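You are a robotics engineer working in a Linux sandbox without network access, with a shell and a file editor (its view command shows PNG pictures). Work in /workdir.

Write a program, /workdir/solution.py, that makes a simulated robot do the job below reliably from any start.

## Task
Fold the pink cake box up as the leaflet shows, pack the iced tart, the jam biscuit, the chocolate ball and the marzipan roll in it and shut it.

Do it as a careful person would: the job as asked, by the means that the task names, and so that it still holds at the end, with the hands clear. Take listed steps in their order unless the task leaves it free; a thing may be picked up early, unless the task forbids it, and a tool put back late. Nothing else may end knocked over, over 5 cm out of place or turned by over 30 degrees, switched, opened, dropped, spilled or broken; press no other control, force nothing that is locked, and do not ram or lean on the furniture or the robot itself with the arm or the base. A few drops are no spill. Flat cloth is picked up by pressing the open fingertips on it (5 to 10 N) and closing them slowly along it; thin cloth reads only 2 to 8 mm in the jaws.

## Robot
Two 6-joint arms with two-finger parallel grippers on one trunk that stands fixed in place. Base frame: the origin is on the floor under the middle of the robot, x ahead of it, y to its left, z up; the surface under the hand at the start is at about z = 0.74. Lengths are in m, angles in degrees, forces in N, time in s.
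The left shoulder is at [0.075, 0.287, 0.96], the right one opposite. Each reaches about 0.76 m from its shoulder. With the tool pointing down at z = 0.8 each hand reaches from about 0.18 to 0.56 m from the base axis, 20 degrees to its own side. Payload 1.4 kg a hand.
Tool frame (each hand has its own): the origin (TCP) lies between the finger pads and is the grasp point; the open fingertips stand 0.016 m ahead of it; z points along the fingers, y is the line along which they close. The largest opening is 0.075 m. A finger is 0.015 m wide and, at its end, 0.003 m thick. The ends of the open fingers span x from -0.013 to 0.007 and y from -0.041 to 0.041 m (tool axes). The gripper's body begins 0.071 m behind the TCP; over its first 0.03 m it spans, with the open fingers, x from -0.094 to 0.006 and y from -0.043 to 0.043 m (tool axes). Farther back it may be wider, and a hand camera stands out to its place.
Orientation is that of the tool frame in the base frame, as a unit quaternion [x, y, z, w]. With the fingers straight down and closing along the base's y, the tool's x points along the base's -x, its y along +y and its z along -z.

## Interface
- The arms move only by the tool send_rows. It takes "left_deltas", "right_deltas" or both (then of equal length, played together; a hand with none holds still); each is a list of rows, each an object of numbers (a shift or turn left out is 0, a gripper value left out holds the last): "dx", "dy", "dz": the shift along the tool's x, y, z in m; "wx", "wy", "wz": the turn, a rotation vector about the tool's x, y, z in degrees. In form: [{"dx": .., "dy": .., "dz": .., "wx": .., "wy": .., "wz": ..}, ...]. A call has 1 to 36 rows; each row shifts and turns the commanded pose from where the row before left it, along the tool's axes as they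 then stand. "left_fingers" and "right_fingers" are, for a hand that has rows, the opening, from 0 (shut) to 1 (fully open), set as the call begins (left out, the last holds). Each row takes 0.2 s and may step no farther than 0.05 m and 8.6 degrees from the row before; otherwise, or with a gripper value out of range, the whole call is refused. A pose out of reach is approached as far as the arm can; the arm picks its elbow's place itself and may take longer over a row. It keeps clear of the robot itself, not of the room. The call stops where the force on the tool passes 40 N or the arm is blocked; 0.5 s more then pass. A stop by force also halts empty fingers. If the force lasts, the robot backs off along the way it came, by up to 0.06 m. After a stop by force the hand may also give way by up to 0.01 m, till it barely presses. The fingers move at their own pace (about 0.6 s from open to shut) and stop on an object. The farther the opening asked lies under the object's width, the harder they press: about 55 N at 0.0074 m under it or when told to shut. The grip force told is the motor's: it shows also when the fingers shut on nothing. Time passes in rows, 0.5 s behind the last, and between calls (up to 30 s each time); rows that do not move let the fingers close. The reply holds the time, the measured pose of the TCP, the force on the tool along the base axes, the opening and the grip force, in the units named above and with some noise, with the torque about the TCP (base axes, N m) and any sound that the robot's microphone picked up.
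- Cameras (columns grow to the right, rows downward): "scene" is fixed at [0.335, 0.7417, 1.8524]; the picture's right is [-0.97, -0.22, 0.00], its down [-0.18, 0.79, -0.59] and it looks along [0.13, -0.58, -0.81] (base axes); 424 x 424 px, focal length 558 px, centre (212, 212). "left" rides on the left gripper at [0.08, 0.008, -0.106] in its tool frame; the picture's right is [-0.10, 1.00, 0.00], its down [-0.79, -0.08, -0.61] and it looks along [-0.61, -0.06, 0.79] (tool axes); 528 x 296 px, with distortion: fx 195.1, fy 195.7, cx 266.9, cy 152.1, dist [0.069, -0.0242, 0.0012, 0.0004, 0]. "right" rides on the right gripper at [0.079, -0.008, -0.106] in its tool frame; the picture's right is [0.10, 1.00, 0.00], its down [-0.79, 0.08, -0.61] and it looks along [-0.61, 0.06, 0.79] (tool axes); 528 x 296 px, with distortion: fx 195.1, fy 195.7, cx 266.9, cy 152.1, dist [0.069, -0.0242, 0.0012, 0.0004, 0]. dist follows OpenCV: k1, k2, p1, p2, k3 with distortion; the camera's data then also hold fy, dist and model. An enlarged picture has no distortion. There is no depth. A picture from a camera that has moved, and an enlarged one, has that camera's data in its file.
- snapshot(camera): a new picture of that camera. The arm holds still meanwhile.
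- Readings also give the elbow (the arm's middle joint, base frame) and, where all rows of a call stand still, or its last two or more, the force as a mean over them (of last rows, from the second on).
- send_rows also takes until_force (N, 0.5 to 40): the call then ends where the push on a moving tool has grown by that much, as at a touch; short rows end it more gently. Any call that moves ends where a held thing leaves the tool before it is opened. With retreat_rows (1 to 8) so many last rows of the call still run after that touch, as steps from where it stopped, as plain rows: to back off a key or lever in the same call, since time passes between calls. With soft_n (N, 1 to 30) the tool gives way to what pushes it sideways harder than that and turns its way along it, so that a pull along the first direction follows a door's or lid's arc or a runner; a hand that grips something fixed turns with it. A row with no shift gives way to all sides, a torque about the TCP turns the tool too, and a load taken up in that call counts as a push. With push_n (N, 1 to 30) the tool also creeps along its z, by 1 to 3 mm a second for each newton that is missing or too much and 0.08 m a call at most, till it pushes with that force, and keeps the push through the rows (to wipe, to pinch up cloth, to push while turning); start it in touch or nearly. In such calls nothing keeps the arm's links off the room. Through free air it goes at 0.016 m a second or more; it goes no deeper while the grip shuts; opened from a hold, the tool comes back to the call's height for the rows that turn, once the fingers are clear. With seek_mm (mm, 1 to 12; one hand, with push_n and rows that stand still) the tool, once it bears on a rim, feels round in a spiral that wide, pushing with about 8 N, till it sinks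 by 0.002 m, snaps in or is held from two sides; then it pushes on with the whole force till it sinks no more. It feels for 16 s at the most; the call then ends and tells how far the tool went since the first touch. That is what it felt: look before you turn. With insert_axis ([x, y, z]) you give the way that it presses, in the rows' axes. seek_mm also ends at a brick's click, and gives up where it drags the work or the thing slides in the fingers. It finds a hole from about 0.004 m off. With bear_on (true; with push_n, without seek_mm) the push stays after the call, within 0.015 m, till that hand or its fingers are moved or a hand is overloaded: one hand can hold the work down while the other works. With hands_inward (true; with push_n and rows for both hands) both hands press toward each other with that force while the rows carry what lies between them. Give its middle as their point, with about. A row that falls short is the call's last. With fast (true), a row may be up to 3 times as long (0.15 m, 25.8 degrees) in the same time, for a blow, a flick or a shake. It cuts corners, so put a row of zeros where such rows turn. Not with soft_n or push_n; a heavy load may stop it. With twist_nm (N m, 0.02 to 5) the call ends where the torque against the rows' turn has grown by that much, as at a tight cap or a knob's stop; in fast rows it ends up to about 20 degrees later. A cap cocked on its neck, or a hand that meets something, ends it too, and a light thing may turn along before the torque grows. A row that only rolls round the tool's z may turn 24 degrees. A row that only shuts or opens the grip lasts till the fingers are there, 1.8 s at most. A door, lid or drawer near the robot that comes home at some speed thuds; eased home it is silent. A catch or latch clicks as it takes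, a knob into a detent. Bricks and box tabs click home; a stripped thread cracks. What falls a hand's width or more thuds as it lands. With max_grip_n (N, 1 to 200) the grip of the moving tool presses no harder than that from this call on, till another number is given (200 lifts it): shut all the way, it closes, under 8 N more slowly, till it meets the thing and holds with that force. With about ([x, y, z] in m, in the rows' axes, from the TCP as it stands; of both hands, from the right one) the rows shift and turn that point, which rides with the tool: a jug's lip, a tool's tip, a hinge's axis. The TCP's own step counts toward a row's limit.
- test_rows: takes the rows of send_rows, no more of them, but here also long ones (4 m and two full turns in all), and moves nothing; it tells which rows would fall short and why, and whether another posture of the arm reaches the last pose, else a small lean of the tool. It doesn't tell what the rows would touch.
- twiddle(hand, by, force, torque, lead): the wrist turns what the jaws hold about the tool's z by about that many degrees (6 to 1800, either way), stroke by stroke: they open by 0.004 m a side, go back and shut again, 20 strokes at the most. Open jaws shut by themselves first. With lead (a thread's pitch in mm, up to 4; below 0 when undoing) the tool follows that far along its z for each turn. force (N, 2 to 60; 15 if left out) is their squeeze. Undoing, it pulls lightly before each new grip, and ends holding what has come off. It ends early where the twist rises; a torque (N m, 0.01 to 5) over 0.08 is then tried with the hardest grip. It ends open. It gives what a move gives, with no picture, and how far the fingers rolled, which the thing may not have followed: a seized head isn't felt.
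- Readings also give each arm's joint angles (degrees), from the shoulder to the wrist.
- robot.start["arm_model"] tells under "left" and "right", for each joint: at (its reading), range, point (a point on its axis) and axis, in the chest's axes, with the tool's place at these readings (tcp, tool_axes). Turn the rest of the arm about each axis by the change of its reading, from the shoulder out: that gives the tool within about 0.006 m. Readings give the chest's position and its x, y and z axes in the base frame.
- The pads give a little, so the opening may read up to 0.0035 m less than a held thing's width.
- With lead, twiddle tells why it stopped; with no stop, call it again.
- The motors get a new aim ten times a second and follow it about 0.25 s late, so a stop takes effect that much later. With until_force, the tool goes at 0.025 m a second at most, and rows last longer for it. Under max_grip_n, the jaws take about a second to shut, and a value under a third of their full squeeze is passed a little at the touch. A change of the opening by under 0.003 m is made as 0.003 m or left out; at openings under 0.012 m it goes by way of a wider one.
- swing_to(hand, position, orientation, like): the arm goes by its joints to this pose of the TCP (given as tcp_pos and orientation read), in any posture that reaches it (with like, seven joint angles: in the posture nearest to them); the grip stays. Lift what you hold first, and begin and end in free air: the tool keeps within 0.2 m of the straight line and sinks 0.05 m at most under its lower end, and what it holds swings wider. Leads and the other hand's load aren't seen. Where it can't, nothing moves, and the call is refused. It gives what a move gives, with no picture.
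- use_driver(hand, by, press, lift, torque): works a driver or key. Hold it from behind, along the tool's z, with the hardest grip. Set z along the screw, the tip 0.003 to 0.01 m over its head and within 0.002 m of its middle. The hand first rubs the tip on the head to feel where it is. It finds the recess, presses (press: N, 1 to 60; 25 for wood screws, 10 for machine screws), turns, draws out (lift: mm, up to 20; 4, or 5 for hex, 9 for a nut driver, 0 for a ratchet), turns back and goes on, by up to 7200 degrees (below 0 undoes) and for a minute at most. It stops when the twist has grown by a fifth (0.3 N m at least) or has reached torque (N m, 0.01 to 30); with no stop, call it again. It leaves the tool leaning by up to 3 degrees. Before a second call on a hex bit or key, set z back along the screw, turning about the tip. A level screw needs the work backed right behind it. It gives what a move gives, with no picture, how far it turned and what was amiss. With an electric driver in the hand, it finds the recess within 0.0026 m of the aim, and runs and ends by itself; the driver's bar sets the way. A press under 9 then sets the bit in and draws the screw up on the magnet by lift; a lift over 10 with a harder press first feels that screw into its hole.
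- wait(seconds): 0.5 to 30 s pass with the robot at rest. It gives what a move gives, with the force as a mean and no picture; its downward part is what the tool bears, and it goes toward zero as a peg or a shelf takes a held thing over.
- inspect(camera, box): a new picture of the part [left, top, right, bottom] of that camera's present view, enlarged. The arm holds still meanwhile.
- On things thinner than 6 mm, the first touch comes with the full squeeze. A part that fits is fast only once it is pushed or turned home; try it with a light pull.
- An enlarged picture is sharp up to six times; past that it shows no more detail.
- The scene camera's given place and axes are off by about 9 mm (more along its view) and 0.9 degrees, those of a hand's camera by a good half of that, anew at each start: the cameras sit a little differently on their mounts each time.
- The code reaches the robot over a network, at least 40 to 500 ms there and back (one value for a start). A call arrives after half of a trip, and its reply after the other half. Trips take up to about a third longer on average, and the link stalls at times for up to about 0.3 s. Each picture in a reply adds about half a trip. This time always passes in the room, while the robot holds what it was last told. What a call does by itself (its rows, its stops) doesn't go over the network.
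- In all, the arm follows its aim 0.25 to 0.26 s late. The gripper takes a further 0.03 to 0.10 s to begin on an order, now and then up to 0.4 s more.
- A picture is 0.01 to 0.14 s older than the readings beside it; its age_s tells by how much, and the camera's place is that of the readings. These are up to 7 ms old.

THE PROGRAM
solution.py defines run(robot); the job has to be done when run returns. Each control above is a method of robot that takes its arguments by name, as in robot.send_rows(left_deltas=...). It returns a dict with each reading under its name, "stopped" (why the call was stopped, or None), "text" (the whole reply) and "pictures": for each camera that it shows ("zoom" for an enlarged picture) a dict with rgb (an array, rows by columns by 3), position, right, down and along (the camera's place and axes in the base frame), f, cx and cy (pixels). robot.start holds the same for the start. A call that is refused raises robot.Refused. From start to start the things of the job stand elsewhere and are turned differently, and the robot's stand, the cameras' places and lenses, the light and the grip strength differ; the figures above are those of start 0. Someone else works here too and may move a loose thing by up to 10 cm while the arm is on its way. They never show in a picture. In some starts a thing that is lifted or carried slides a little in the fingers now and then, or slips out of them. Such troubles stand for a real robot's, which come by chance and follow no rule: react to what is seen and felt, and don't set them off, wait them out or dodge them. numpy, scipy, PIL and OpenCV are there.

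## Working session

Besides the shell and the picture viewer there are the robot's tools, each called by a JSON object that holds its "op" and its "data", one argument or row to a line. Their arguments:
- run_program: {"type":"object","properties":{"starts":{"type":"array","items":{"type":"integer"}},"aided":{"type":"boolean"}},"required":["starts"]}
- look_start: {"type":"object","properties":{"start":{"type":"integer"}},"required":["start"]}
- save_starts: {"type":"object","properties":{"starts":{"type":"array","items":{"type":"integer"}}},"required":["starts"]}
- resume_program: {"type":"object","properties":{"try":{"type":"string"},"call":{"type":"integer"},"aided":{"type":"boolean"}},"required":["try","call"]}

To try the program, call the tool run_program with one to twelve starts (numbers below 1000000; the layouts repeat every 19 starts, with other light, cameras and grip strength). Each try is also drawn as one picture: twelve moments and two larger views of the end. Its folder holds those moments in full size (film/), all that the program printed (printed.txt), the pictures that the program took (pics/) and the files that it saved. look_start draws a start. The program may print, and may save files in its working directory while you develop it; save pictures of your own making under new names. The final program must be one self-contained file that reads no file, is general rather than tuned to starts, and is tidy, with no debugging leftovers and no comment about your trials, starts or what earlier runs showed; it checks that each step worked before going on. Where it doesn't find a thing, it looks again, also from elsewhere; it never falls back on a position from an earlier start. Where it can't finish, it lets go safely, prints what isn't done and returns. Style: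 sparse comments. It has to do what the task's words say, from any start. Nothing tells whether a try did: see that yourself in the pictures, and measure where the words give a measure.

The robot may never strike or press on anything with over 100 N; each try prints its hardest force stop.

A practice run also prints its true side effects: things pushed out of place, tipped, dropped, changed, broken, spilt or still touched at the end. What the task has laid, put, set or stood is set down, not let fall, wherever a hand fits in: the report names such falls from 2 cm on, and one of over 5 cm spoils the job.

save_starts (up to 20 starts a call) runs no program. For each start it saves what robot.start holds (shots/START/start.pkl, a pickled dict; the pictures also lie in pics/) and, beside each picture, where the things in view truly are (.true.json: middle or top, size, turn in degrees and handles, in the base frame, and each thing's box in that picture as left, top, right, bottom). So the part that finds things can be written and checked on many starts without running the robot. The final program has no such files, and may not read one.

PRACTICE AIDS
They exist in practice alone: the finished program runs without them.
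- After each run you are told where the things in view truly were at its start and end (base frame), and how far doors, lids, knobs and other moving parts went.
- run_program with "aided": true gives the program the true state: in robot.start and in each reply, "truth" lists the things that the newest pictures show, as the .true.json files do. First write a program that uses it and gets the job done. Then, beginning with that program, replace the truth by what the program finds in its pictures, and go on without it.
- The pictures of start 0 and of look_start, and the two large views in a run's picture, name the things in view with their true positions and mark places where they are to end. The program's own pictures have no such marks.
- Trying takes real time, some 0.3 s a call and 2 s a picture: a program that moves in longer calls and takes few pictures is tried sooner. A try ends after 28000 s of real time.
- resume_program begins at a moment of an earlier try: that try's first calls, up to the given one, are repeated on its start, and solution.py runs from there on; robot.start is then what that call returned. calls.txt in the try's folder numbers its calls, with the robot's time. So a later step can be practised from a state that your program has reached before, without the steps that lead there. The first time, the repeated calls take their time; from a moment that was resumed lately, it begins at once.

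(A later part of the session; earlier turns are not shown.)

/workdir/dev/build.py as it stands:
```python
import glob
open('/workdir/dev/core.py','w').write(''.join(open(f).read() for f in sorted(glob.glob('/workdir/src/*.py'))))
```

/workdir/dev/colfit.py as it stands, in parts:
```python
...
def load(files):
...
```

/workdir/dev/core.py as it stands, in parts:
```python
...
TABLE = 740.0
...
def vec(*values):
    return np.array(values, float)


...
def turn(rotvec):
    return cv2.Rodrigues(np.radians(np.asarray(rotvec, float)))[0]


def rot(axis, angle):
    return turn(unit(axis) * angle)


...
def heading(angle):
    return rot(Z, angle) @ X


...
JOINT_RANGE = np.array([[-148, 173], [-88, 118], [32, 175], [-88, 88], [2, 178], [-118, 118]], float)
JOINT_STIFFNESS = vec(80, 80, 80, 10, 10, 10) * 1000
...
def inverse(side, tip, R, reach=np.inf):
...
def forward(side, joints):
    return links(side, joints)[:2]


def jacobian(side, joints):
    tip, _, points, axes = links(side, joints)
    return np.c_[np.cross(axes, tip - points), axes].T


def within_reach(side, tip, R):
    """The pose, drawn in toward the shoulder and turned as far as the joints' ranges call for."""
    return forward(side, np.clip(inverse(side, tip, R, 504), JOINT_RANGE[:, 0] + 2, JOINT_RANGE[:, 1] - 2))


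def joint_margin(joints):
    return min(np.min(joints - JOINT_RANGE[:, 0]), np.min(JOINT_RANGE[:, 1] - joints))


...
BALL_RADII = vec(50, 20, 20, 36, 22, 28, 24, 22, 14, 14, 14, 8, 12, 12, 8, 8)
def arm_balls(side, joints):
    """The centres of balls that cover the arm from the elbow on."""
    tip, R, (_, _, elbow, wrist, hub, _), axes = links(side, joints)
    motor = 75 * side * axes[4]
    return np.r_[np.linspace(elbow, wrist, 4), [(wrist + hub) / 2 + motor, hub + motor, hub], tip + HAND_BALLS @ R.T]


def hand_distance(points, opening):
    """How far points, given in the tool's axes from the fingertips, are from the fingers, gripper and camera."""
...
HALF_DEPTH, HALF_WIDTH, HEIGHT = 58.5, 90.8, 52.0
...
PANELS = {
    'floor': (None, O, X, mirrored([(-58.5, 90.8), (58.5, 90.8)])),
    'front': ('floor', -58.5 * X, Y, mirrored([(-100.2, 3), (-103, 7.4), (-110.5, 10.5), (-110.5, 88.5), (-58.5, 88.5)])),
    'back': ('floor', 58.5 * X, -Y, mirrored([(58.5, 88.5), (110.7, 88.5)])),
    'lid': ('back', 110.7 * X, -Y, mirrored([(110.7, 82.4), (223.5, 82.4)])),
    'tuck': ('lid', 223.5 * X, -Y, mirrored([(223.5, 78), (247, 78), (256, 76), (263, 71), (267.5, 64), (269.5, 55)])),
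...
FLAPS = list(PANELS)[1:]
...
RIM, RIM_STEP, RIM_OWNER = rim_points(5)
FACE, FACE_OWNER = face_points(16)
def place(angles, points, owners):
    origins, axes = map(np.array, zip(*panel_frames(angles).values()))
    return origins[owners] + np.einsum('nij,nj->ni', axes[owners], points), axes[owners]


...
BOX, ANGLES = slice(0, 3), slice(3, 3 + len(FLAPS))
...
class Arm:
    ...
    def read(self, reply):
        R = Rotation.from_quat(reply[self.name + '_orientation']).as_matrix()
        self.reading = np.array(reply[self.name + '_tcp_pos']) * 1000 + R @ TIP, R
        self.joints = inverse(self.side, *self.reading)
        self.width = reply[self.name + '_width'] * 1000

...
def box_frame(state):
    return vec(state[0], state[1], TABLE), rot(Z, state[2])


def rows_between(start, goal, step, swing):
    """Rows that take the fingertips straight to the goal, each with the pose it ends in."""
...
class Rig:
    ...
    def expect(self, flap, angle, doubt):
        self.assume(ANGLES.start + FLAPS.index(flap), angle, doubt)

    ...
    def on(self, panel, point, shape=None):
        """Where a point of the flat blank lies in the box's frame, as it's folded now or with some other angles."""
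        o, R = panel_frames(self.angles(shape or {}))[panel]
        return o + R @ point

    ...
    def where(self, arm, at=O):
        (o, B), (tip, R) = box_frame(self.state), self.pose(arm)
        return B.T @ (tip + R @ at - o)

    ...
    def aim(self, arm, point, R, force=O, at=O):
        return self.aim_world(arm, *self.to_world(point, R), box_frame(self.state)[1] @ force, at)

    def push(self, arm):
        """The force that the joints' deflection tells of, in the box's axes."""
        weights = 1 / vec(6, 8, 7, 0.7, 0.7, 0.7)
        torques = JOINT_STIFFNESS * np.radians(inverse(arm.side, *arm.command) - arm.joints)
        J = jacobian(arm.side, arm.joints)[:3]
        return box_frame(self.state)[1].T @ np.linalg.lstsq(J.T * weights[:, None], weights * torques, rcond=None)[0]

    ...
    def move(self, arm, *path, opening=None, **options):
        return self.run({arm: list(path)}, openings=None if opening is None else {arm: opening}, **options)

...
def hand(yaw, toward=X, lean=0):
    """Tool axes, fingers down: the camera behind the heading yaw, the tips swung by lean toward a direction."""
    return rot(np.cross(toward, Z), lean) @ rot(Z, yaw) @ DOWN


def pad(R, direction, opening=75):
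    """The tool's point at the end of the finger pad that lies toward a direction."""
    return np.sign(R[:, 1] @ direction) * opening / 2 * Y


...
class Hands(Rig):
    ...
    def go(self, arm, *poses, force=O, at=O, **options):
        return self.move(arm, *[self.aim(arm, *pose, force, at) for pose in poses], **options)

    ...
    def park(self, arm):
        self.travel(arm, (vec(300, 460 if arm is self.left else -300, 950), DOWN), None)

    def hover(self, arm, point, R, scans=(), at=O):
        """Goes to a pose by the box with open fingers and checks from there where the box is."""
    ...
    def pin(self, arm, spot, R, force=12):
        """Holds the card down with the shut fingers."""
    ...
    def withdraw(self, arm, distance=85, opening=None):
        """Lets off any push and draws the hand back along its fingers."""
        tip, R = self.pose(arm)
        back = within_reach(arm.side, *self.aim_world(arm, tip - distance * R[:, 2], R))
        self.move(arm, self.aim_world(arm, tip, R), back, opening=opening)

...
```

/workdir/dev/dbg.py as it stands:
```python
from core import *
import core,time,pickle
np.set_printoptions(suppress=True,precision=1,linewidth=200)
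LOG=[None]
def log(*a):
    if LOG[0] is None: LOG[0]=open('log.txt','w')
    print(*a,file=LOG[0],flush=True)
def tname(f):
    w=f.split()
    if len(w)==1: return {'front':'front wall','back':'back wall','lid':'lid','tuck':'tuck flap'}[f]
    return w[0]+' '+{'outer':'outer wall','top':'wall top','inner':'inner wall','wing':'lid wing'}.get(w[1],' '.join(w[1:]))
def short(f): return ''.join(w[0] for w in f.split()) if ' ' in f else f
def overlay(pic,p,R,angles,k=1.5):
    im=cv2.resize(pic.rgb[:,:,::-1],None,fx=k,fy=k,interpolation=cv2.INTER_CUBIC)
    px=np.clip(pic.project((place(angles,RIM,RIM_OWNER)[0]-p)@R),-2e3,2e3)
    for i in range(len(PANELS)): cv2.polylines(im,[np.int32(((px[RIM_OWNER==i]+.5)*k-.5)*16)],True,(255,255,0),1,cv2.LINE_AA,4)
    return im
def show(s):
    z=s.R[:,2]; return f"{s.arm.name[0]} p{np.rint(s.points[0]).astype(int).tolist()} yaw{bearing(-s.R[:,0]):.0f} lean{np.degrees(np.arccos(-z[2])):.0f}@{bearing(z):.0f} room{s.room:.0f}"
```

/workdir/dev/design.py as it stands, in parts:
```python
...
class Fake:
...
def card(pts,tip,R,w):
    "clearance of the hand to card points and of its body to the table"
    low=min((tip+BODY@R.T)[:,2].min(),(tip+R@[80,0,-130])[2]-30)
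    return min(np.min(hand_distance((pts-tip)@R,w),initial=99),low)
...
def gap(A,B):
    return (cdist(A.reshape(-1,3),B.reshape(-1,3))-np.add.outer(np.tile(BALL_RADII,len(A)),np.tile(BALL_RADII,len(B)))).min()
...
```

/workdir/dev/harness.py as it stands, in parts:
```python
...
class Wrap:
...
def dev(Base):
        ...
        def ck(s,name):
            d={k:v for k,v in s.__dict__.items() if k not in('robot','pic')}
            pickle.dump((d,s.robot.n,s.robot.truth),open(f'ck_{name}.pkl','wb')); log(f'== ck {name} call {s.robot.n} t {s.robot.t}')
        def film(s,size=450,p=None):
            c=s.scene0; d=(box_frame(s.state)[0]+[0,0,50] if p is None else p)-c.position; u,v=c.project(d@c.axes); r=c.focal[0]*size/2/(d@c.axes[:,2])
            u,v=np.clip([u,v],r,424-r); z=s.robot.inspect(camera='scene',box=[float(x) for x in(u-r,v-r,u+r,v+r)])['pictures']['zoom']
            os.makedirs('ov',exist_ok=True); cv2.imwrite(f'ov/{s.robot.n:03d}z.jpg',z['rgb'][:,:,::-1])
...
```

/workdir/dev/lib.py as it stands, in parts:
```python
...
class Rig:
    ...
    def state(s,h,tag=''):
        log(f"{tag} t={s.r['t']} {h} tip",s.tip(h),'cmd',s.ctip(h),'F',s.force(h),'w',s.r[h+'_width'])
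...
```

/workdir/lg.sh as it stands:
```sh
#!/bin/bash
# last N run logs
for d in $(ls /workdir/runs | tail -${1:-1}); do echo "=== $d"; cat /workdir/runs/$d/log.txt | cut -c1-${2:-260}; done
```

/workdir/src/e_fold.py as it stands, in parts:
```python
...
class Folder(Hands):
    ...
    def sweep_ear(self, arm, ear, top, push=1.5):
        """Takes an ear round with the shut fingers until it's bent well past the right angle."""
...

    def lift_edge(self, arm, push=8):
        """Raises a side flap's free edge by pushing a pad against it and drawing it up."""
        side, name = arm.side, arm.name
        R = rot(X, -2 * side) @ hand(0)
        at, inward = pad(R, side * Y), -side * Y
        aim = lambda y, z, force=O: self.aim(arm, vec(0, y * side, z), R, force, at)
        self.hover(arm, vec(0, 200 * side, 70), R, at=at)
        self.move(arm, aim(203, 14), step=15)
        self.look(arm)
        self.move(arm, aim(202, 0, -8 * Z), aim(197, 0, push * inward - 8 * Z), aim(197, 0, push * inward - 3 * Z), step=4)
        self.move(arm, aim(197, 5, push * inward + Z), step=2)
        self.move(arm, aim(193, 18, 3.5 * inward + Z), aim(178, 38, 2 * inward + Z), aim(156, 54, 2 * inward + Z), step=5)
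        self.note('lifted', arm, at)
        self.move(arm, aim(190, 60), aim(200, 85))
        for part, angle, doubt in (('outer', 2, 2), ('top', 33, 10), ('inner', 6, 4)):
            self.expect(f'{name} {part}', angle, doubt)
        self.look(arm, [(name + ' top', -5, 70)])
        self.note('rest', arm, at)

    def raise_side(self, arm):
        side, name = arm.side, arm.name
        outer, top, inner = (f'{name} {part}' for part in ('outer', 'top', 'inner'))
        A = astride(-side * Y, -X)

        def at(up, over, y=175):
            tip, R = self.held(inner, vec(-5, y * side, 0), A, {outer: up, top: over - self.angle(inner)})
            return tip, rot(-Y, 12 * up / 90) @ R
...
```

View /workdir/tmp/m.jpg

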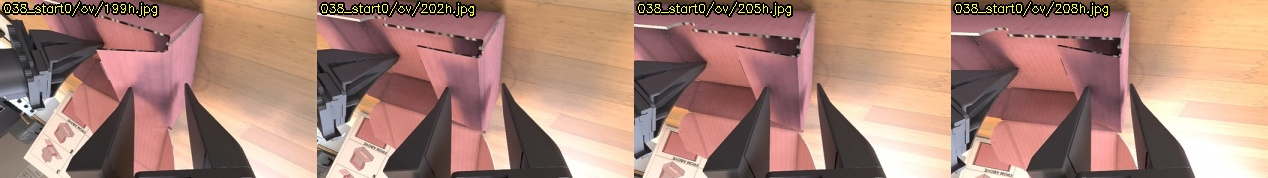

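```bash
cd /workdir; cat > dev/dry.py <<'E'
from design import *
class Dry(Folder):
    "perfect robot; reports margins between notes"
    def __init__(s,x,y,yaw,**k):
        Folder.__init__(s,Fake()); s.state[:3]=x,y,yaw; s.far=640; s.reset(); s.out=[]; s.skip=[]
        for f in FLAPS:
            if short(f) in k: s.expect(f,k[short(f)],1)
    def reset(s): s.m=dict(j=(99,''),q3=0,body=99,gap=199,card=(99,''))
    def jm(s,arm,q):
        m=np.minimum(q-JOINT_RANGE[:,0],JOINT_RANGE[:,1]-q); s.m['j']=min(s.m['j'],(round(m.min()),f'{arm.name[0]}J{m.argmin()+1}'))
    def aim_world(s,arm,point,R,force=O,at=O):
        q=inverse(arm.side,point-R@at,R); s.jm(arm,q)
        if np.any(force):
            t=jacobian(arm.side,q).T@np.r_[force,np.cross(R@at,force)]; s.jm(arm,q+np.degrees(t/JOINT_STIFFNESS))
        return point-R@at,R
    def run(s,paths,step=25,swing=7.5,openings=None,pause=0,**o):
        for arm,w in (openings or {}).items(): arm.width=max(w,1)
        for arm,path in paths.items():
            other=s.right if arm is s.left else s.left; ob=arm_balls(other.side,other.joints)[None]
            o_,B=box_frame(s.state); P=np.r_[RIM,FACE]; Ow=np.r_[RIM_OWNER,FACE_OWNER]
            pts=place(s.state[ANGLES],P,Ow)[0]; names=np.array([short(n) for n in PANELS])[Ow]
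            keep=(pts[:,2]>4)&~np.isin(names,s.skip); pts=pts[keep]@B.T+o_; names=names[keep]
            for a,b in zip([arm.command]+path,path):
                for _,(tip,R) in rows_between(a,b,15,8):
                    q=inverse(arm.side,tip,R); s.jm(arm,q); s.m['q3']=max(s.m['q3'],round(q[2])); bl=arm_balls(arm.side,q)
                    s.m['body']=min(s.m['body'],round(np.min(bl[3:,0]-BALL_RADII[3:]-np.where(bl[3:,2]-BALL_RADII[3:]<905,168,125))))
                    s.m['gap']=min(s.m['gap'],round(gap(bl[None],ob)))
                    if len(pts):
                        d=np.minimum(hand_distance((pts-tip)@R,arm.width),(cdist(pts,bl[:8])-BALL_RADII[:8]).min(1)); s.m['card']=min(s.m['card'],(round(d.min()),str(names[d.argmin()])))
                    s.m['card']=min(s.m['card'],(round(card(np.zeros((0,3)),tip-TABLE*Z,R,0)),'table'))
            if path: arm.command=arm.reading=path[-1]; arm.joints=inverse(arm.side,*arm.command)
        return True
    def wait(s,t): pass
    def look(s,*a,**k): return True
    def note(s,tag,*a):
        m=s.m; s.out.append((tag,m)); s.reset()
    def report(s,each=True):
        f=lambda m:f"{m['j'][1]}:{m['j'][0]} q3:{m['q3']} b{m['body']} gap{m['gap']} {m['card'][1]}:{m['card'][0]}"
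        if each: r=' | '.join(f'{t}: {f(m)}' for t,m in s.out)
        else:
            ms=[m for _,m in s.out]; r=f({k:(max if k=='q3' else min)(m[k] for m in ms) for k in ms[0]})
        s.out=[]; return r
E
cat >> src/e_fold.py <<'E'

    def hold_ear(self, arm, lean=25):
        """Grips the folded back ear and sets it down on the floor, which stands the back wall upright."""
        ear, A = arm.name + ' back ear', None
        final = vec(24, 88 * arm.side, 20), hand(0, X, lean)

        def pose(back):
            Q = rot(-Y, back - 90)
            return HALF_DEPTH * X + Q @ (final[0] - HALF_DEPTH * X), Q @ final[1]

        tip, R = pose(min(self.angle('back'), 85))
        self.hover(arm, tip - 55 * R[:, 2], R)
        self.go(arm, (tip - 45 * R[:, 2], R), opening=34, pause=1)
        self.go(arm, (tip, R), step=12)
        self.move(arm, opening=0)
        self.note('ear gripped', arm)
        self.move(arm, self.aim(arm, *pose(82), -3 * Z), self.aim(arm, *pose(91), -8 * Z), step=5, pause=1)
        self.expect('back', 90, 2)
        self.note('ear down', arm)

    def roll_side(self, arm, lean=15):
        side = arm.side

        def fork(y, z, tilt, opening=48):
            R = rot(X, -side * tilt) @ hand(0, X, lean)
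            return vec(-10, side * y, z) - R @ pad(R, -side * Y, opening), R

        around = lambda angle, radius=41: vec(94, 52) + radius * heading(angle)[:2]
        self.go(arm, fork(165, 115, 15), fork(160, 76, 30), opening=48)
        self.go(arm, fork(140, 77, 30), fork(110, 89, 35), fork(*around(115), 40), step=8)
        self.go(arm, fork(*around(135), 42), fork(*around(155), 34), fork(*around(180), 22), step=5)
        self.note('180', arm)
        for angle, opening, tilt in ((200, 45, 14), (220, 37, 8), (240, 25, 3), (260, 12, 0), (266, 0, 0)):
            self.go(arm, fork(*around(angle, 38), tilt, max(opening, 8)), opening=opening, step=5, max_grip_n=30, pause=1)
            self.note(f'fork {angle}', arm)
            if np.linalg.norm(self.push(arm)) > 16:
                break
        self.move(arm, opening=40, max_grip_n=200)
        self.withdraw(arm, 80)
        self.note('rolled', arm)
E
python3 dev/build.py; cat > dev/d2.py <<'E'
from dry import *
for pose in((350,232,3),(350,225,15),(365,215,25),(365,190,3),(380,170,3)):
  print('==',pose)
  for first in('left','right'):
    g=Dry(*pose,front=85,back=72,lid=-42,lw=35,lfe=86,lbe=86,rfe=86,rbe=86)
    a,b=(g.left,g.right) if first=='left' else (g.right,g.left)
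    g.skip=[first[0]+x for x in('o','t','i')]+['lfe','lbe','rfe','rbe']
    g.park(a); g.park(b); g.reset()
    g.lift_edge(a); print(first,'lift',g.report(0),end=' | '); g.raise_side(a); print('raise',g.report(0),end=' | ')
    g.hold_ear(b); print('hold',g.report(0),end=' | '); g.roll_side(a); print('roll',g.report(0))
E
cd dev; python3 d2.py
```

```text
== (350, 232, 3)
left lift lJ4:16 q3:116 b74 gap199 lw:-6 | raise lJ4:22 q3:126 b55 gap199 lw:30 | Traceback (most recent call last):
  File "/workdir/dev/d2.py", line 10, in <module>
    g.hold_ear(b); print('hold',g.report(0),end=' | '); g.roll_side(a); print('roll',g.report(0))
    ~~~~~~~~~~^^^
  File "/workdir/dev/core.py", line 901, in hold_ear
    self.hover(arm, tip - 55 * R[:, 2], R)
    ~~~~~~~~~~^^^^^^^^^^^^^^^^^^^^^^^^^^^^
  File "/workdir/dev/core.py", line 697, in hover
    raise Failure(f'the {arm.name} hand does not get to the box')
core.Failure: the right hand does not get to the box
```

```bash
cd /workdir; python3 - <<'E'
s=open('dev/dry.py').read()
s=s.replace("    def wait(s,t): pass","    def wait(s,t): pass\n    def pose(s,arm): return arm.command")
s=s.replace("q=inverse(arm.side,point-R@at,R); s.jm(arm,q)","q=inverse(arm.side,point-R@at,R); s.jm(arm,q); e=np.linalg.norm(forward(arm.side,q)[0]-point+R@at)\n        if e>1: s.m['j']=min(s.m['j'],(-18-round(e),arm.name[0]+'R'))")
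open('dev/dry.py','w').write(s)
E
cd dev; python3 d2.py
```

```text
== (350, 232, 3)
left lift lJ4:16 q3:116 b74 gap199 lw:-6 | raise lJ4:22 q3:126 b55 gap199 lw:30 | hold rR:-52 q3:103 b61 gap96 lid:10 | roll lJ3:36 q3:139 b23 gap34 lw:2
right lift rR:-20 q3:103 b85 gap199 rw:2 | raise rR:-138 q3:101 b0 gap158 rw:43 | hold lJ4:16 q3:143 b52 gap115 lw:-4 | roll rJ3:16 q3:113 b33 gap46 lid:19
== (350, 225, 15)
left lift lJ4:16 q3:126 b42 gap199 lw:-6 | raise lJ4:34 q3:131 b11 gap199 lw:30 | hold rR:-65 q3:103 b83 gap111 back:10 | roll lJ3:31 q3:144 b-15 gap46 lw:2
right lift rR:-41 q3:103 b85 gap199 rw:2 | raise rR:-124 q3:76 b12 gap153 rw:43 | hold lJ4:16 q3:147 b38 gap115 lw:-4 | roll rJ3:16 q3:97 b57 gap46 lid:19
== (365, 215, 25)
left lift lJ4:16 q3:131 b34 gap199 lw:-6 | raise lJ4:32 q3:135 b-12 gap199 lw:30 | hold rR:-82 q3:103 b86 gap124 back:10 | roll lJ3:24 q3:151 b-31 gap46 lw:2
right lift rR:-67 q3:103 b85 gap199 rw:2 | raise rR:-114 q3:32 b38 gap157 rw:43 | hold lJ4:16 q3:146 b45 gap121 lw:-4 | roll rJ3:-4 q3:76 b96 gap46 lid:19
== (365, 190, 3)
left lift lJ4:16 q3:115 b83 gap199 lw:-6 | raise lJ4:28 q3:122 b70 gap199 lw:30 | hold rR:-29 q3:103 b76 gap101 lid:10 | roll lJ3:40 q3:135 b38 gap38 lw:2
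right lift rJ4:4 q3:103 b85 gap199 rw:2 | raise rR:-108 q3:102 b25 gap176 rw:43 | hold lJ4:16 q3:139 b67 gap115 lw:-4 | roll rJ4:31 q3:116 b48 gap46 lid:19
== (380, 170, 3)
left lift lJ4:15 q3:112 b83 gap199 lw:-6 | raise lJ4:30 q3:118 b85 gap199 lw:30 | hold rR:-24 q3:103 b86 gap104 lid:10 | roll lJ4:41 q3:132 b53 gap41 lw:2
right lift rJ4:5 q3:103 b85 gap199 rw:2 | raise rR:-98 q3:100 b43 gap186 rw:43 | hold lJ4:16 q3:135 b82 gap115 lw:-4 | roll rJ4:33 q3:115 b63 gap46 lid:19
```

```bash
cd /workdir; python3 - <<'E'
s=open('src/e_fold.py').read()
a=s.index("    def lift_edge"); b=s.index("    def hold_ear"); c=s.index("    def roll_side")
s=s[:a]+'''    def lift_edge(self, arm, push=8):
        """Raises a side flap's free edge by pushing a pad against it and drawing it up."""
        side, name = arm.side, arm.name
        inward = -side * Y

        def aim(y, z, force=O, tilt=2):
            R = rot(X, -tilt * side) @ hand(0, X, tilt / 2)
            return self.aim(arm, vec(0, y * side, z), R, force, pad(R, side * Y))

        R = rot(X, -8 * side) @ hand(0)
        at = pad(R, side * Y)
        self.hover(arm, vec(0, 205 * side, 70), R, at=at)
        self.move(arm, aim(203, 14), step=15)
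        self.look(arm)
        self.move(arm, aim(202, 0, -8 * Z), aim(197, 0, push * inward - 8 * Z), aim(197, 0, push * inward - 3 * Z), step=4)
        self.move(arm, aim(197, 5, push * inward + Z), step=2)
        self.move(arm, aim(193, 18, 3.5 * inward + Z), aim(177, 37, 2.5 * inward + Z, 6), aim(150, 50, 2 * inward + Z, 12), step=5)
        self.note('lifted', arm, at)
        self.wait(2)
        self.move(arm, aim(190, 50, O, 12), aim(215, 70, O, 12))
        for part, angle, doubt in (('outer', 1, 1.5), ('top', 33, 10), ('inner', 6, 4)):
            self.expect(f'{name} {part}', angle, doubt)
        self.look(arm, [(name + ' top', -5, 70)])
        self.note('rest', arm, at)

'''+s[b:c]+'''    def roll_side(self, arm, lean=15):
        """Takes the flap up and over the ears with one finger while the other backs the outer wall."""
        side = arm.side

        def fork(y, z, tilt, opening=48):
            R = rot(X, -side * tilt) @ hand(0, X, lean)
            return vec(-5, side * y, z) - R @ pad(R, -side * Y, opening), R

        around = lambda angle, radius=38: vec(94, 52) + radius * heading(angle)[:2]
        _, y, z = np.abs(self.on(arm.name + ' inner', vec(0, 197.2 * side, 0)))
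        y, z = y - 3, max(z - 16, 5)
        self.go(arm, fork(y + 25, z + 25, 35, 0), opening=0)
        self.go(arm, fork(y + 12, z, 35, 0), fork(y, z, 35, 0), fork(168, 37, 35, 0), fork(149, 57, 35, 0), step=6)
        self.note('rising', arm)
        self.move(arm, opening=48, max_grip_n=30)
        self.go(arm, fork(110, 80, 35), fork(91, 84, 37), fork(*around(120), 40), step=6)
        self.note('120', arm)
        self.go(arm, fork(*around(135), 42), fork(*around(155), 34), fork(*around(180), 22), step=5)
        self.note('180', arm)
        for angle, opening, tilt in ((200, 43, 14), (220, 36, 10), (240, 25, 6), (260, 12, 4), (266, 0, 4)):
            self.go(arm, fork(*around(angle, 36), tilt, max(opening, 8)), opening=opening, step=5, max_grip_n=30, pause=1)
            self.note(f'fork {angle}', arm)
            if np.linalg.norm(self.push(arm)) > 16:
                break
        self.move(arm, opening=40, max_grip_n=200)
        self.withdraw(arm, 80)
        self.note('rolled', arm)
'''
open('src/e_fold.py','w').write(s)
E
python3 dev/build.py; cat > dev/d2.py <<'E'
from dry import *
for pose in((350,232,3),(330,232,0),(330,232,-10),(345,232,-15),(345,232,-25)):
    print('==',pose)
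    g=Dry(*pose,front=85,back=72,lid=-42,lw=35,lfe=86,lbe=86); a,b=g.right,g.left
    g.skip=['ro','rt','ri','lfe','lbe','rfe','rbe']
    g.park(a); g.park(b); g.reset()
    g.pin(b,vec(0,50,0),hand(-90,heading(-90),35)); g.note('pin'); print(' pin',g.report(0),end=' | ')
    for e in('front','back'): g.sweep_ear(a,f'right {e} ear',150); print(e,g.report(0),end=' | ')
    g.lift_edge(a); print('\n lift',g.report(0),end=' | '); g.withdraw(b); 
    g.hold_ear(b); print('hold',g.report(0),end=' | '); g.roll_side(a); print('roll',g.report(0))
E
cd dev; python3 d2.py
```

```text
== (350, 232, 3)
 pin lJ6:8 q3:129 b77 gap199 front:21 | front rJ4:17 q3:105 b53 gap20 front:15 | back rJ3:30 q3:107 b99 gap46 rw:9 | 
 lift rJ4:10 q3:85 b79 gap85 rw:4 | hold lJ6:9 q3:143 b52 gap147 lw:-4 | roll rJ3:25 q3:120 b38 gap51 rw:17
== (330, 232, 0)
 pin lJ6:3 q3:132 b77 gap199 front:21 | front rJ4:17 q3:106 b26 gap20 front:15 | back rJ3:38 q3:116 b82 gap46 rw:9 | 
 lift rJ4:17 q3:92 b52 gap85 rw:4 | hold lJ6:5 q3:146 b37 gap147 lw:-4 | roll rJ3:32 q3:128 b12 gap51 rw:17
== (330, 232, -10)
 pin lJ6:-5 q3:125 b79 gap199 front:21 | front rJ4:17 q3:109 b-9 gap20 front:15 | back rJ4:44 q3:126 b65 gap46 rw:9 | 
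 lift rJ4:23 q3:98 b28 gap85 rw:4 | hold lJ6:-4 q3:143 b53 gap144 lw:-4 | roll rJ4:29 q3:138 b-19 gap51 rw:17
== (345, 232, -15)
 pin lJ6:-8 q3:118 b81 gap199 front:21 | front rJ4:17 q3:107 b-16 gap20 front:15 | back rJ3:43 q3:128 b73 gap46 rw:9 | 
 lift rJ4:24 q3:98 b33 gap85 rw:4 | hold lJ6:-8 q3:137 b78 gap141 lw:-4 | roll rJ4:26 q3:139 b-24 gap51 rw:17
== (345, 232, -25)
 pin lJ6:-16 q3:111 b83 gap199 front:21 | front rJ4:17 q3:105 b-56 gap20 front:15 | back rJ3:42 q3:133 b35 gap46 rw:9 | 
 lift rJ4:27 q3:102 b10 gap85 rw:4 | hold lJ6:-15 q3:133 b99 gap137 lw:-4 | roll rJ4:21 q3:141 b-61 gap50 rw:17/workdir/dev/core.py:706: RuntimeWarning: divide by zero encountered in scalar divide
  force *= min(1, 132 / np.linalg.norm(pressed - touch))
```

```bash
cd /workdir; sed -i 's/def hold_ear(self, arm, lean=25)/def hold_ear(self, arm, lean=35)/; s/final = vec(24, 88 \* arm.side, 20)/final = vec(26, 88 * arm.side, 24)/' src/e_fold.py; python3 dev/build.py; sed -i 's/for pose in.*/for pose in((345,232,3),):/; s/hand(-90,heading(-90),35)/hand(-75,heading(-90),35)/' dev/d2.py; (cd dev; python3 d2.py 2>/dev/null)
cat > solution.py <<'E'
import sys; sys.path.insert(0,'/workdir/dev')
from harness import *
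@guard
def run(robot):
    g=dev(Folder)(robot,'/workdir/runs/032_start0/ck_ears.pkl'); L,R=g.left,g.right
    g.expect('left front ear',86,2); g.expect('left back ear',86,2); g.expect('back',70,5)
    g.withdraw(R); g.park(R)
    g.pin(L,vec(0,50,0),hand(-75,heading(-90),35)); g.note('pin',L)
    g.sweep_ear(R,'right front ear',150); g.expect('right front ear',86,2); g.sweep_ear(R,'right back ear',150); g.expect('right back ear',86,2); g.ck('ears')
    g.lift_edge(R); g.ck('lifted')
    g.withdraw(L); g.hold_ear(L); g.ck('held')
    g.roll_side(R); g.film(300); g.ck('rolled')
E
```

```text
== (345, 232, 3)
 pin lJ4:15 q3:127 b78 gap199 front:19 | front rJ4:17 q3:105 b48 gap14 front:15 | back rJ3:31 q3:108 b99 gap23 rw:9 | 
 lift rJ4:11 q3:87 b74 gap72 rw:4 | hold lJ4:18 q3:154 b37 gap135 lw:10 | roll rJ3:27 q3:121 b33 gap50 rw:17
```

{"op": "resume_program", "data": {
  "try": "032_start0",
  "call": 171,
  "aided": true
}}

```text
start 0: the program ran to its end; ended at 404 s after 77 calls; force stops 0; side effects: cakebox left back ear is still touched; picture: runs/039_start0/film.png
truly, at the start (base frame, m): pink cake box middle [0.407, 0.15, 0.741], turned -84.0 degrees; iced tart middle [0.486, -0.153, 0.756], turned -41.0 degrees; pink cake box inside top [0.411, 0.15, 0.742], turned -84.0 degrees; jam biscuit middle [0.558, -0.216, 0.756], turned -41.0 degrees; chocolate ball middle [0.407, -0.244, 0.759], turned -41.0 degrees; marzipan roll middle [0.48, -0.307, 0.756], turned -35.0 degrees; cake sheet middle [0.483, -0.23, 0.744], turned -41.0 degrees; pink cake box front wall middle [0.323, 0.141, 0.741], turned to 0.0 degrees (shut 90.0, open 0.0); pink cake box right front ear middle [0.337, 0.028, 0.741], turned to -0.0 degrees (shut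 90.0, open 0.0); pink cake box left front ear middle [0.312, 0.254, 0.741], turned to -0.0 degrees (shut 90.0, open 0.0); pink cake box right inner wall middle [0.426, -0.022, 0.741], turned to 0.0 degrees (shut 90.0, open 0.0); pink cake box right outer wall middle [0.42, 0.034, 0.741], turned to -0.0 degrees (shut 90.0, open 0.0); pink cake box right wall top middle [0.423, 0.005, 0.741], turned to 0.0 degrees (shut 90.0, open 0.0); pink cake box left outer wall middle [0.394, 0.266, 0.741], turned to -0.0 degrees (shut 90.0, open 0.0); pink cake box left wall top middle [0.391, 0.294, 0.741], turned to 0.0 degrees (shut 90.0, open 0.0); pink cake box back wall middle [0.491, 0.159, 0.741], turned to -0.0 degrees (shut 90.0, open 0.0)
truly, at the end (base frame, m): pink cake box middle [0.36, 0.235, 0.741], turned -91.0 degrees; iced tart middle [0.486, -0.153, 0.756], turned -41.0 degrees; pink cake box inside top [0.364, 0.235, 0.742], turned -91.0 degrees; jam biscuit middle [0.558, -0.216, 0.756], turned -41.0 degrees; chocolate ball middle [0.407, -0.244, 0.759], turned -41.0 degrees; marzipan roll middle [0.48, -0.307, 0.756], turned -35.0 degrees; pink cake box left back ear middle [0.396, 0.321, 0.766], turned to 95.0 degrees (shut 90.0, open 0.0); pink cake box left outer wall middle [0.363, 0.352, 0.741], turned to 0.1 degrees (shut 90.0, open 0.0); pink cake box left front ear middle [0.326, 0.327, 0.768], turned to 85.2 degrees (shut 90.0, open 0.0); pink cake box left wall top middle [0.363, 0.381, 0.741], turned to 0.6 degrees (shut 90.0, open 0.0); pink cake box right inner wall middle [0.357, 0.119, 0.811], turned to 11.0 degrees (shut 90.0, open 0.0); pink cake box back wall middle [0.419, 0.234, 0.767], turned to 87.8 degrees (shut 90.0, open 0.0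); pink cake box left inner wall middle [0.364, 0.408, 0.741], turned to 0.0 degrees (shut 90.0, open 0.0); pink cake box right wall top middle [0.357, 0.112, 0.784], turned to 44.5 degrees (shut 90.0, open 0.0); pink cake box left lid wing middle [0.457, 0.331, 0.843], turned to 35.3 degrees (shut 90.0, open 0.0); pink cake box right front ear middle [0.322, 0.146, 0.768], turned to 85.1 degrees (shut 90.0, open 0.0)
truly, parts that move: pink cake box front wall turns from 90 (shut) to 0 (open) degrees: 0 at the start, 0 to 82.8 on the way, 82.8 at the end; pink cake box right front ear turns from 90 (shut) to 0 (open) degrees: -0 at the start, -1 to 144.3 on the way, 85.1 at the end; pink cake box left front ear turns from 90 (shut) to 0 (open) degrees: -0 at the start, -0 to 86.9 on the way, 85.2 at the end; pink cake box right inner wall turns from 90 (shut) to 0 (open) degrees: 0 at the start, -0.1 to 21.2 on the way, 11 at the end; pink cake box right outer wall turns from 90 (shut) to 0 (open) degrees: -0 at the start, -0 to 90.5 on the way, 72.2 at the end; pink cake box right wall top turns from 90 (shut) to 0 (open) degrees: 0 at the start, 0 to 88.6 on the way, 44.5 at the end; pink cake box left outer wall turns from 90 (shut) to 0 (open) degrees: -0 at the start, -0 to 0.1 on the way, 0.1 at the end; pink cake box left wall top turns from 90 (shut) to 0 (open) degrees: 0 at the start, 0 to 0.7 on the way, 0.6 at the end
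```

```bash
cd /workdir; ./lg.sh 1 | sed 's/l[fb]e=[-0-9()]* //g; s/lw=[-0-9()]* //; s/ | \[.*//'
```

```text
=== 039_start0
180 296s pin l [ 0.5 53.   1.3] f [ -0.   -0.9 -10.8] w0 | front=82(84) back=69(68) lid=-42(-41)
185 302s behind r [ -73.2 -131.4   22.4] f [ 0.   0.5 -0.9] w0 | front=82(84) back=69(68) rfe=4(-0)
187 307s swept r [-33.5 -54.6  27.8] f [-0.4  0.3 -0.5] w0 | front=82(84) back=69(68) rfe=144(-0)
189 314s held r [-33.4 -54.4  28.1] f [-0.4  0.4 -0.6] w0 | front=82(84) back=69(68) rfe=144(-0)
193 319s rest r [ -17.9 -107.    83.2] f [0.1 0.7 0.2] w74 | front=82(84) back=69(68) rfe=85(93)
198 324s behind r [  93.1 -127.9   11.2] f [0.1 0.2 0. ] w0 | front=81(84) back=69(68) rbe=-10(-10)
200 330s swept r [ 51.9 -56.4  35.7] f [ 0.4  0.8 -0.4] w0 | front=81(84) back=64(68) rfe=85(86) rbe=149(-10)
202 337s held r [ 51.5 -55.8  36.6] f [ 0.4  0.8 -0.5] w0 | front=81(84) back=64(68) rfe=85(86) rbe=149(-10)
206 341s rest r [  34.7 -106.4   89.8] f [-0.3 -0.3  1.6] w75 | front=81(84) back=64(68) rfe=85(86) rbe=88(96)
== ck ears call 206 t 341.3
214 361s lifted r [   5.4 -145.4   50.1] f [0.2 2.  0.1] w75 | front=81(84) ro=5(0) rt=60(0) ri=20(0) rfe=85(86) rbe=88(86)
217 366s rest r [   3.9 -212.6   67.9] f [0.  0.4 0.2] w75 | front=81(83) back=64(67) rt=31(31) ri=8(7)
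== ck lifted call 217 t 365.7
224 376s ear gripped l [36.  90.7 31.2] f [-0.7 -0.9  3. ] w1 | back=64(67) ro=0(2) rt=31(31) ri=8(6)
226 380s ear down l [23.8 89.  20.1] f [-3.  -0.4 -2.8] w1 | front=81(83) back=88(90) rt=31(31) ri=8(6)
== ck held call 226 t 379.6
229 385s rising r [  -2.1 -154.8   48.8] f [-0.   0.2  0.6] w0 | back=88(90) ro=9(2) rt=46(31) ri=12(6) rfe=85(86) rbe=88(87)
232 389s 120 r [  1.3 -97.6  67.4] f [-0.2  1.4 -0.6] w48 | back=88(90) ro=57(2) rt=60(31) ri=17(6) rfe=85(86) rbe=88(87)
234 392s 180 r [  3.7 -66.   64.3] f [ 0.6  0.8 -4.5] w48 | back=88(90) ro=85(2) rt=57(31) ri=16(6) rfe=88(86) rbe=89(87)
236 393s fork 200 r [  4.9 -62.6  61.5] f [ 1.2  0.6 -6.1] w42 | back=88(90) ro=90(2) rt=59(31) ri=16(6) rfe=92(86) rbe=90(87)
238 395s fork 220 r [  5.7 -64.5  58.8] f [ 1.6  1.2 -8. ] w37 | back=88(90) ro=90(2) rt=62(31) ri=17(6) rfe=93(86) rbe=90(87)
240 397s fork 240 r [  6.9 -70.4  56.3] f [ 1.8  1.5 -9.5] w24 | back=88(90) ro=90(2) rt=67(31) ri=19(6) rfe=93(86) rbe=90(87)
242 398s fork 260 r [  7.2 -75.4  55. ] f [  1.6   1.3 -10. ] w13 | back=88(90) ro=90(2) rt=72(31) ri=21(6) rfe=94(86) rbe=90(87)
244 400s fork 266 r [  7.9 -76.7  56. ] f [  2.    2.1 -11.1] w0 | back=88(90) ro=90(2) rt=75(31) ri=12(6) rfe=94(86) rbe=91(87)
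247 403s rolled r [ -9.6 -88.2 125.8] f [0.  0.4 0.8] w40 | back=88(90) rt=44(31) ri=11(6) rfe=85(86)
== ck rolled call 248 t 403.1
```

```bash
cd /workdir; ls runs/039_start0; head -c 700 runs/039_start0/calls.txt; echo; tail -n 3 runs/039_start0/calls.txt | cut -c1-400
```

```text
calls.txt
ck_ears.pkl
ck_held.pkl
ck_lifted.pkl
ck_rolled.pkl
film
film.png
log.txt
ov
pics
printed.txt
solution.py
1 1.1 s send_rows
2 4.1 s send_rows
3 8.0 s send_rows
4 8.2 s snapshot
5 9.8 s send_rows
6 9.9 s snapshot
7 13.0 s send_rows
8 18.6 s send_rows
9 18.8 s snapshot
10 20.9 s send_rows
11 21.0 s snapshot
12 23.8 s wait
13 23.9 s snapshot
14 25.3 s send_rows
15 26.4 s send_rows
16 26.5 s snapshot
17 29.0 s send_rows
18 29.1 s snapshot
19 30.6 s send_rows
20 30.8 s snapshot
21 33.8 s send_rows
22 39.5 s send_rows
23 39.7 s snapshot
24 41.5 s send_rows
25 41.7 s snapshot
26 44.9 s wait
27 45.1 s snapshot
28 46.4 s send_rows
29 47.3 s send_rows
30 47.5 s snapshot
31 50.2 s send_rows
32 50.3 s snapshot
33 52.0 s send_rows
34 52.1 s snapshot
35 55.3 s send_rows
36 61.0 s send_rows
37 61.2 s snapshot

246 403.1 s send_rows
247 403.3 s snapshot
248 403.5 s inspect
```

```bash
cd /workdir; cp solution.py dev/sol_039.py; cat > solution.py <<'E'
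import sys; sys.path.insert(0,'/workdir/dev')
from harness import *
@guard
def run(robot):
    g=dev(Folder)(robot); rng=np.random.default_rng(1); D=[]
    g.park(g.right); g.park(g.left)
    for k in range(70):
        paths={}
        for a in g.arms:
            if k%5==0:
                while True:
                    p=vec(rng.uniform(300,520),a.side*rng.uniform(170,380),rng.uniform(830,900)); R=hand(rng.uniform(-50,50),heading(rng.uniform(-120,120)),rng.uniform(0,30))
                    q=inverse(a.side,p,R)
                    if joint_margin(q)>16 and q[2]>50 and q[2]<145: break
            else:
                p,R=a.command; p=p+rng.normal(size=3)*rng.choice([3,10,15]); p[2]=max(p[2],825); p,R=within_reach(a.side,p,turn(rng.normal(size=3)*rng.choice([0,3]))@R)
            paths[a]=[(p,R)]
        before=[(inverse(a.side,*a.command),a.joints) for a in g.arms]
        ok=g.run(paths,step=40 if k%5==0 else 6)
        if ok: D+=[(a.side,k,*b,inverse(a.side,*a.command),a.joints) for a,b in zip(g.arms,before)]
    pickle.dump(D,open('fr.pkl','wb'))
E
```

```text
(no output)
```

{"op": "run_program", "data": {
  "starts": [0,7],
  "aided": true
}}

```text
start 0: the program ran to its end; ended at 112 s after 72 calls; force stops 0; side effects: none; picture: runs/040_start0/film.png
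truly, at the start (base frame, m): pink cake box middle [0.407, 0.15, 0.741], turned -84.0 degrees; iced tart middle [0.486, -0.153, 0.756], turned -41.0 degrees; pink cake box inside top [0.411, 0.15, 0.742], turned -84.0 degrees; jam biscuit middle [0.558, -0.216, 0.756], turned -41.0 degrees; chocolate ball middle [0.407, -0.244, 0.759], turned -41.0 degrees; marzipan roll middle [0.48, -0.307, 0.756], turned -35.0 degrees; cake sheet middle [0.483, -0.23, 0.744], turned -41.0 degrees; pink cake box front wall middle [0.323, 0.141, 0.741], turned to 0.0 degrees (shut 90.0, open 0.0); pink cake box right front ear middle [0.337, 0.028, 0.741], turned to -0.0 degrees (shut 90.0, open 0.0); pink cake box left front ear middle [0.312, 0.254, 0.741], turned to -0.0 degrees (shut 90.0, open 0.0); pink cake box right inner wall middle [0.426, -0.022, 0.741], turned to 0.0 degrees (shut 90.0, open 0.0); pink cake box right outer wall middle [0.42, 0.034, 0.741], turned to -0.0 degrees (shut 90.0, open 0.0); pink cake box right wall top middle [0.423, 0.005, 0.741], turned to 0.0 degrees (shut 90.0, open 0.0); pink cake box left outer wall middle [0.394, 0.266, 0.741], turned to -0.0 degrees (shut 90.0, open 0.0); pink cake box left wall top middle [0.391, 0.294, 0.741], turned to 0.0 degrees (shut 90.0, open 0.0); pink cake box back wall middle [0.491, 0.159, 0.741], turned to -0.0 degrees (shut 90.0, open 0.0)
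truly, at the end (base frame, m): pink cake box middle [0.407, 0.15, 0.741], turned -84.0 degrees; iced tart middle [0.486, -0.153, 0.756], turned -41.0 degrees; pink cake box inside top [0.411, 0.15, 0.742], turned -84.0 degrees; jam biscuit middle [0.558, -0.216, 0.756], turned -41.0 degrees; chocolate ball middle [0.407, -0.244, 0.759], turned -41.0 degrees; marzipan roll middle [0.48, -0.307, 0.756], turned -35.0 degrees; cake sheet middle [0.483, -0.23, 0.744], turned -41.0 degrees; pink cake box left back ear middle [0.477, 0.272, 0.741], turned to 0.0 degrees (shut 90.0, open 0.0); pink cake box left lid wing middle [0.565, 0.269, 0.741], turned to 0.0 degrees (shut 90.0, open 0.0); pink cake box left inner wall middle [0.388, 0.322, 0.741], turned to 0.0 degrees (shut 90.0, open 0.0); pink cake box left wall top middle [0.391, 0.294, 0.741], turned to 0.0 degrees (shut 90.0, open 0.0); pink cake box right inner wall middle [0.426, -0.022, 0.741], turned to 0.0 degrees (shut 90.0, open 0.0); pink cake box left outer wall middle [0.394, 0.266, 0.741], turned to -0.0 degrees (shut 90.0, open 0.0); pink cake box right wall top middle [0.423, 0.005, 0.741], turned to 0.0 degrees (shut 90.0, open 0.0); pink cake box lid middle [0.574, 0.168, 0.741], turned to 0.0 degrees (shut 90.0, open 0.0); pink cake box back wall middle [0.491, 0.159, 0.741], turned to -0.0 degrees (shut 90.0, open 0.0)
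truly, parts that move: pink cake box front wall turns from 90 (shut) to 0 (open) degrees: 0 at the start, 0 to 0 on the way, 0 at the end; pink cake box right front ear turns from 90 (shut) to 0 (open) degrees: -0 at the start, -0 to -0 on the way, -0 at the end; pink cake box left front ear turns from 90 (shut) to 0 (open) degrees: -0 at the start, -0 to -0 on the way, -0 at the end; pink cake box right inner wall turns from 90 (shut) to 0 (open) degrees: 0 at the start, 0 to 0 on the way, 0 at the end; pink cake box right outer wall turns from 90 (shut) to 0 (open) degrees: -0 at the start, -0 to -0 on the way, -0 at the end; pink cake box right wall top turns from 90 (shut) to 0 (open) degrees: 0 at the start, 0 to 0 on the way, 0 at the end; pink cake box left outer wall turns from 90 (shut) to 0 (open) degrees: -0 at the start, -0 to -0 on the way, -0 at the end; pink cake box left wall top turns from 90 (shut) to 0 (open) degrees: 0 at the start, 0 to 0 on the way, 0 at the end

start 7: the program ran to its end; ended at 105 s after 72 calls; force stops 0; side effects: none; picture: runs/040_start7/film.png
truly, at the start (base frame, m): pink cake box middle [0.316, 0.155, 0.741], turned -111.0 degrees; iced tart middle [0.373, -0.206, 0.756], turned -88.0 degrees; pink cake box inside top [0.32, 0.153, 0.742], turned -111.0 degrees; jam biscuit middle [0.376, -0.302, 0.756], turned -88.0 degrees; chocolate ball middle [0.253, -0.209, 0.759], turned -88.0 degrees; marzipan roll middle [0.256, -0.305, 0.756], turned -82.0 degrees; cake sheet middle [0.314, -0.255, 0.744], turned -88.0 degrees; pink cake box right outer wall middle [0.273, 0.046, 0.741], turned to -0.0 degrees (shut 90.0, open 0.0); pink cake box right wall top middle [0.263, 0.019, 0.741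], turned to 0.0 degrees (shut 90.0, open 0.0); pink cake box right inner wall middle [0.253, -0.007, 0.741], turned to 0.0 degrees (shut 90.0, open 0.0); pink cake box right front ear middle [0.197, 0.079, 0.741], turned to -0.0 degrees (shut 90.0, open 0.0); pink cake box right back ear middle [0.351, 0.018, 0.741], turned to 0.0 degrees (shut 90.0, open 0.0); pink cake box front wall middle [0.238, 0.185, 0.741], turned to 0.0 degrees (shut 90.0, open 0.0); pink cake box back wall middle [0.395, 0.124, 0.741], turned to -0.0 degrees (shut 90.0, open 0.0); pink cake box right lid wing middle [0.437, -0.003, 0.741], turned to 0.0 degrees (shut 90.0, open 0.0); pink cake box lid middle [0.472, 0.093, 0.741], turned to -0.0 degrees (shut 90.0, open 0.0)
truly, at the end (base frame, m): pink cake box middle [0.316, 0.155, 0.741], turned -111.0 degrees; iced tart middle [0.373, -0.206, 0.756], turned -88.0 degrees; pink cake box inside top [0.32, 0.153, 0.742], turned -111.0 degrees; jam biscuit middle [0.376, -0.302, 0.756], turned -88.0 degrees; chocolate ball middle [0.253, -0.209, 0.759], turned -88.0 degrees; marzipan roll middle [0.256, -0.305, 0.756], turned -82.0 degrees; cake sheet middle [0.314, -0.255, 0.744], turned -88.0 degrees; pink cake box left inner wall middle [0.38, 0.316, 0.741], turned to 0.0 degrees (shut 90.0, open 0.0); pink cake box left back ear middle [0.435, 0.23, 0.741], turned to 0.0 degrees (shut 90.0, open 0.0); pink cake box left wall top middle [0.369, 0.29, 0.741], turned to 0.0 degrees (shut 90.0, open 0.0); pink cake box right lid wing middle [0.437, -0.003, 0.741], turned to 0.0 degrees (shut 90.0, open 0.0); pink cake box left lid wing middle [0.512, 0.187, 0.741], turned to 0.0 degrees (shut 90.0, open 0.0); pink cake box left outer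 wall middle [0.359, 0.263, 0.741], turned to -0.0 degrees (shut 90.0, open 0.0); pink cake box right back ear middle [0.351, 0.018, 0.741], turned to 0.0 degrees (shut 90.0, open 0.0); pink cake box left front ear middle [0.281, 0.291, 0.741], turned to -0.0 degrees (shut 90.0, open 0.0); pink cake box tuck flap middle [0.547, 0.064, 0.741], turned to -0.0 degrees (shut 90.0, open 0.0)
truly, parts that move: pink cake box right outer wall turns from 90 (shut) to 0 (open) degrees: -0 at the start, -0 to -0 on the way, -0 at the end; pink cake box right wall top turns from 90 (shut) to 0 (open) degrees: 0 at the start, 0 to 0 on the way, 0 at the end; pink cake box right inner wall turns from 90 (shut) to 0 (open) degrees: 0 at the start, 0 to 0 on the way, 0 at the end; pink cake box right front ear turns from 90 (shut) to 0 (open) degrees: -0 at the start, -0 to -0 on the way, -0 at the end; pink cake box right back ear turns from 90 (shut) to 0 (open) degrees: 0 at the start, 0 to 0 on the way, 0 at the end; pink cake box front wall turns from 90 (shut) to 0 (open) degrees: 0 at the start, 0 to 0 on the way, 0 at the end; pink cake box back wall turns from 90 (shut) to 0 (open) degrees: -0 at the start, -0 to -0 on the way, -0 at the end; pink cake box right lid wing turns from 90 (shut) to 0 (open) degrees: 0 at the start, 0 to 0 on the way, 0 at the end
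```

```bash
cd /workdir; cat > dev/d3.py <<'E'
from dbg import *
import glob,sys
import matplotlib; matplotlib.use('Agg'); import matplotlib.pyplot as plt
fs=sorted(glob.glob('/workdir/runs/*/fr.pkl'))[-2:]
fig,ax=plt.subplots(2,6,figsize=(15,5))
for i,f in enumerate(fs):
    D=pickle.load(open(f,'rb'))
    for s,c in((1,'b'),(-1,'r')):
        d=[x for x in D if x[0]==s]; dq=np.array([x[4]-x[3] for x in d]); e=np.array([x[4]-x[5] for x in d])
        for j in range(6): ax[i,j].plot(np.clip(dq[:,j],-6,6),e[:,j],c+'.',ms=3); ax[i,j].grid(True)
plt.tight_layout(); plt.savefig('/workdir/tmp/m.png',dpi=80)
E
cd dev; python3 d3.py
```

```text
Traceback (most recent call last):
  File "/workdir/dev/d3.py", line 3, in <module>
    import matplotlib; matplotlib.use('Agg'); import matplotlib.pyplot as plt
    ^^^^^^^^^^^^^^^^^
ModuleNotFoundError: No module named 'matplotlib'
```

```bash
cd /workdir; cat > dev/d3.py <<'E'
from dbg import *
import glob,sys
np.set_printoptions(precision=2)
for f in sorted(glob.glob('/workdir/runs/*/fr.pkl'))[-2:]:
    D=pickle.load(open(f,'rb'))
    for s in(1,-1):
        d=[x for x in D if x[0]==s]; dq=np.array([x[4]-x[3] for x in d]); e=np.array([x[4]-x[5] for x in d]); o=[]
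        for j in range(6):
            m=np.abs(dq[:,j])>1.2; A=np.c_[np.sign(dq[m,j]),np.ones(m.sum())]; c=np.linalg.lstsq(A,e[m,j],rcond=None)[0]
            o.append(f'{c[0]:.2f}{c[1]:+.2f}~{np.std(A@c-e[m,j]):.2f}')
        print(f[-14:-7],s,*o,' pos err',np.percentile([np.linalg.norm(forward(s,x[4])[0]-forward(s,x[5])[0]) for x in d],[50,90,100]))
E
cd dev; python3 d3.py
```

```text
_start0 1 0.09+0.03~0.13 0.39+0.15~0.25 0.35-0.34~0.43 0.21+0.16~0.28 0.13+0.02~0.11 0.18-0.16~0.13  pos err [2.03 2.87 5.1 ]
_start0 -1 0.09-0.04~0.14 0.33-0.00~0.27 0.25+0.07~0.31 0.12-0.17~0.24 0.17+0.05~0.16 0.18+0.09~0.15  pos err [1.96 3.26 4.1 ]
_start7 1 0.09+0.01~0.13 0.33+0.23~0.22 0.22-0.36~0.30 0.17+0.11~0.23 0.19+0.06~0.15 0.14-0.12~0.15  pos err [2.   3.47 4.82]
_start7 -1 0.12-0.08~0.11 0.29-0.02~0.22 0.18+0.12~0.26 0.12-0.08~0.20 0.21+0.00~0.18 0.19+0.02~0.20  pos err [1.77 2.78 4.26]
```

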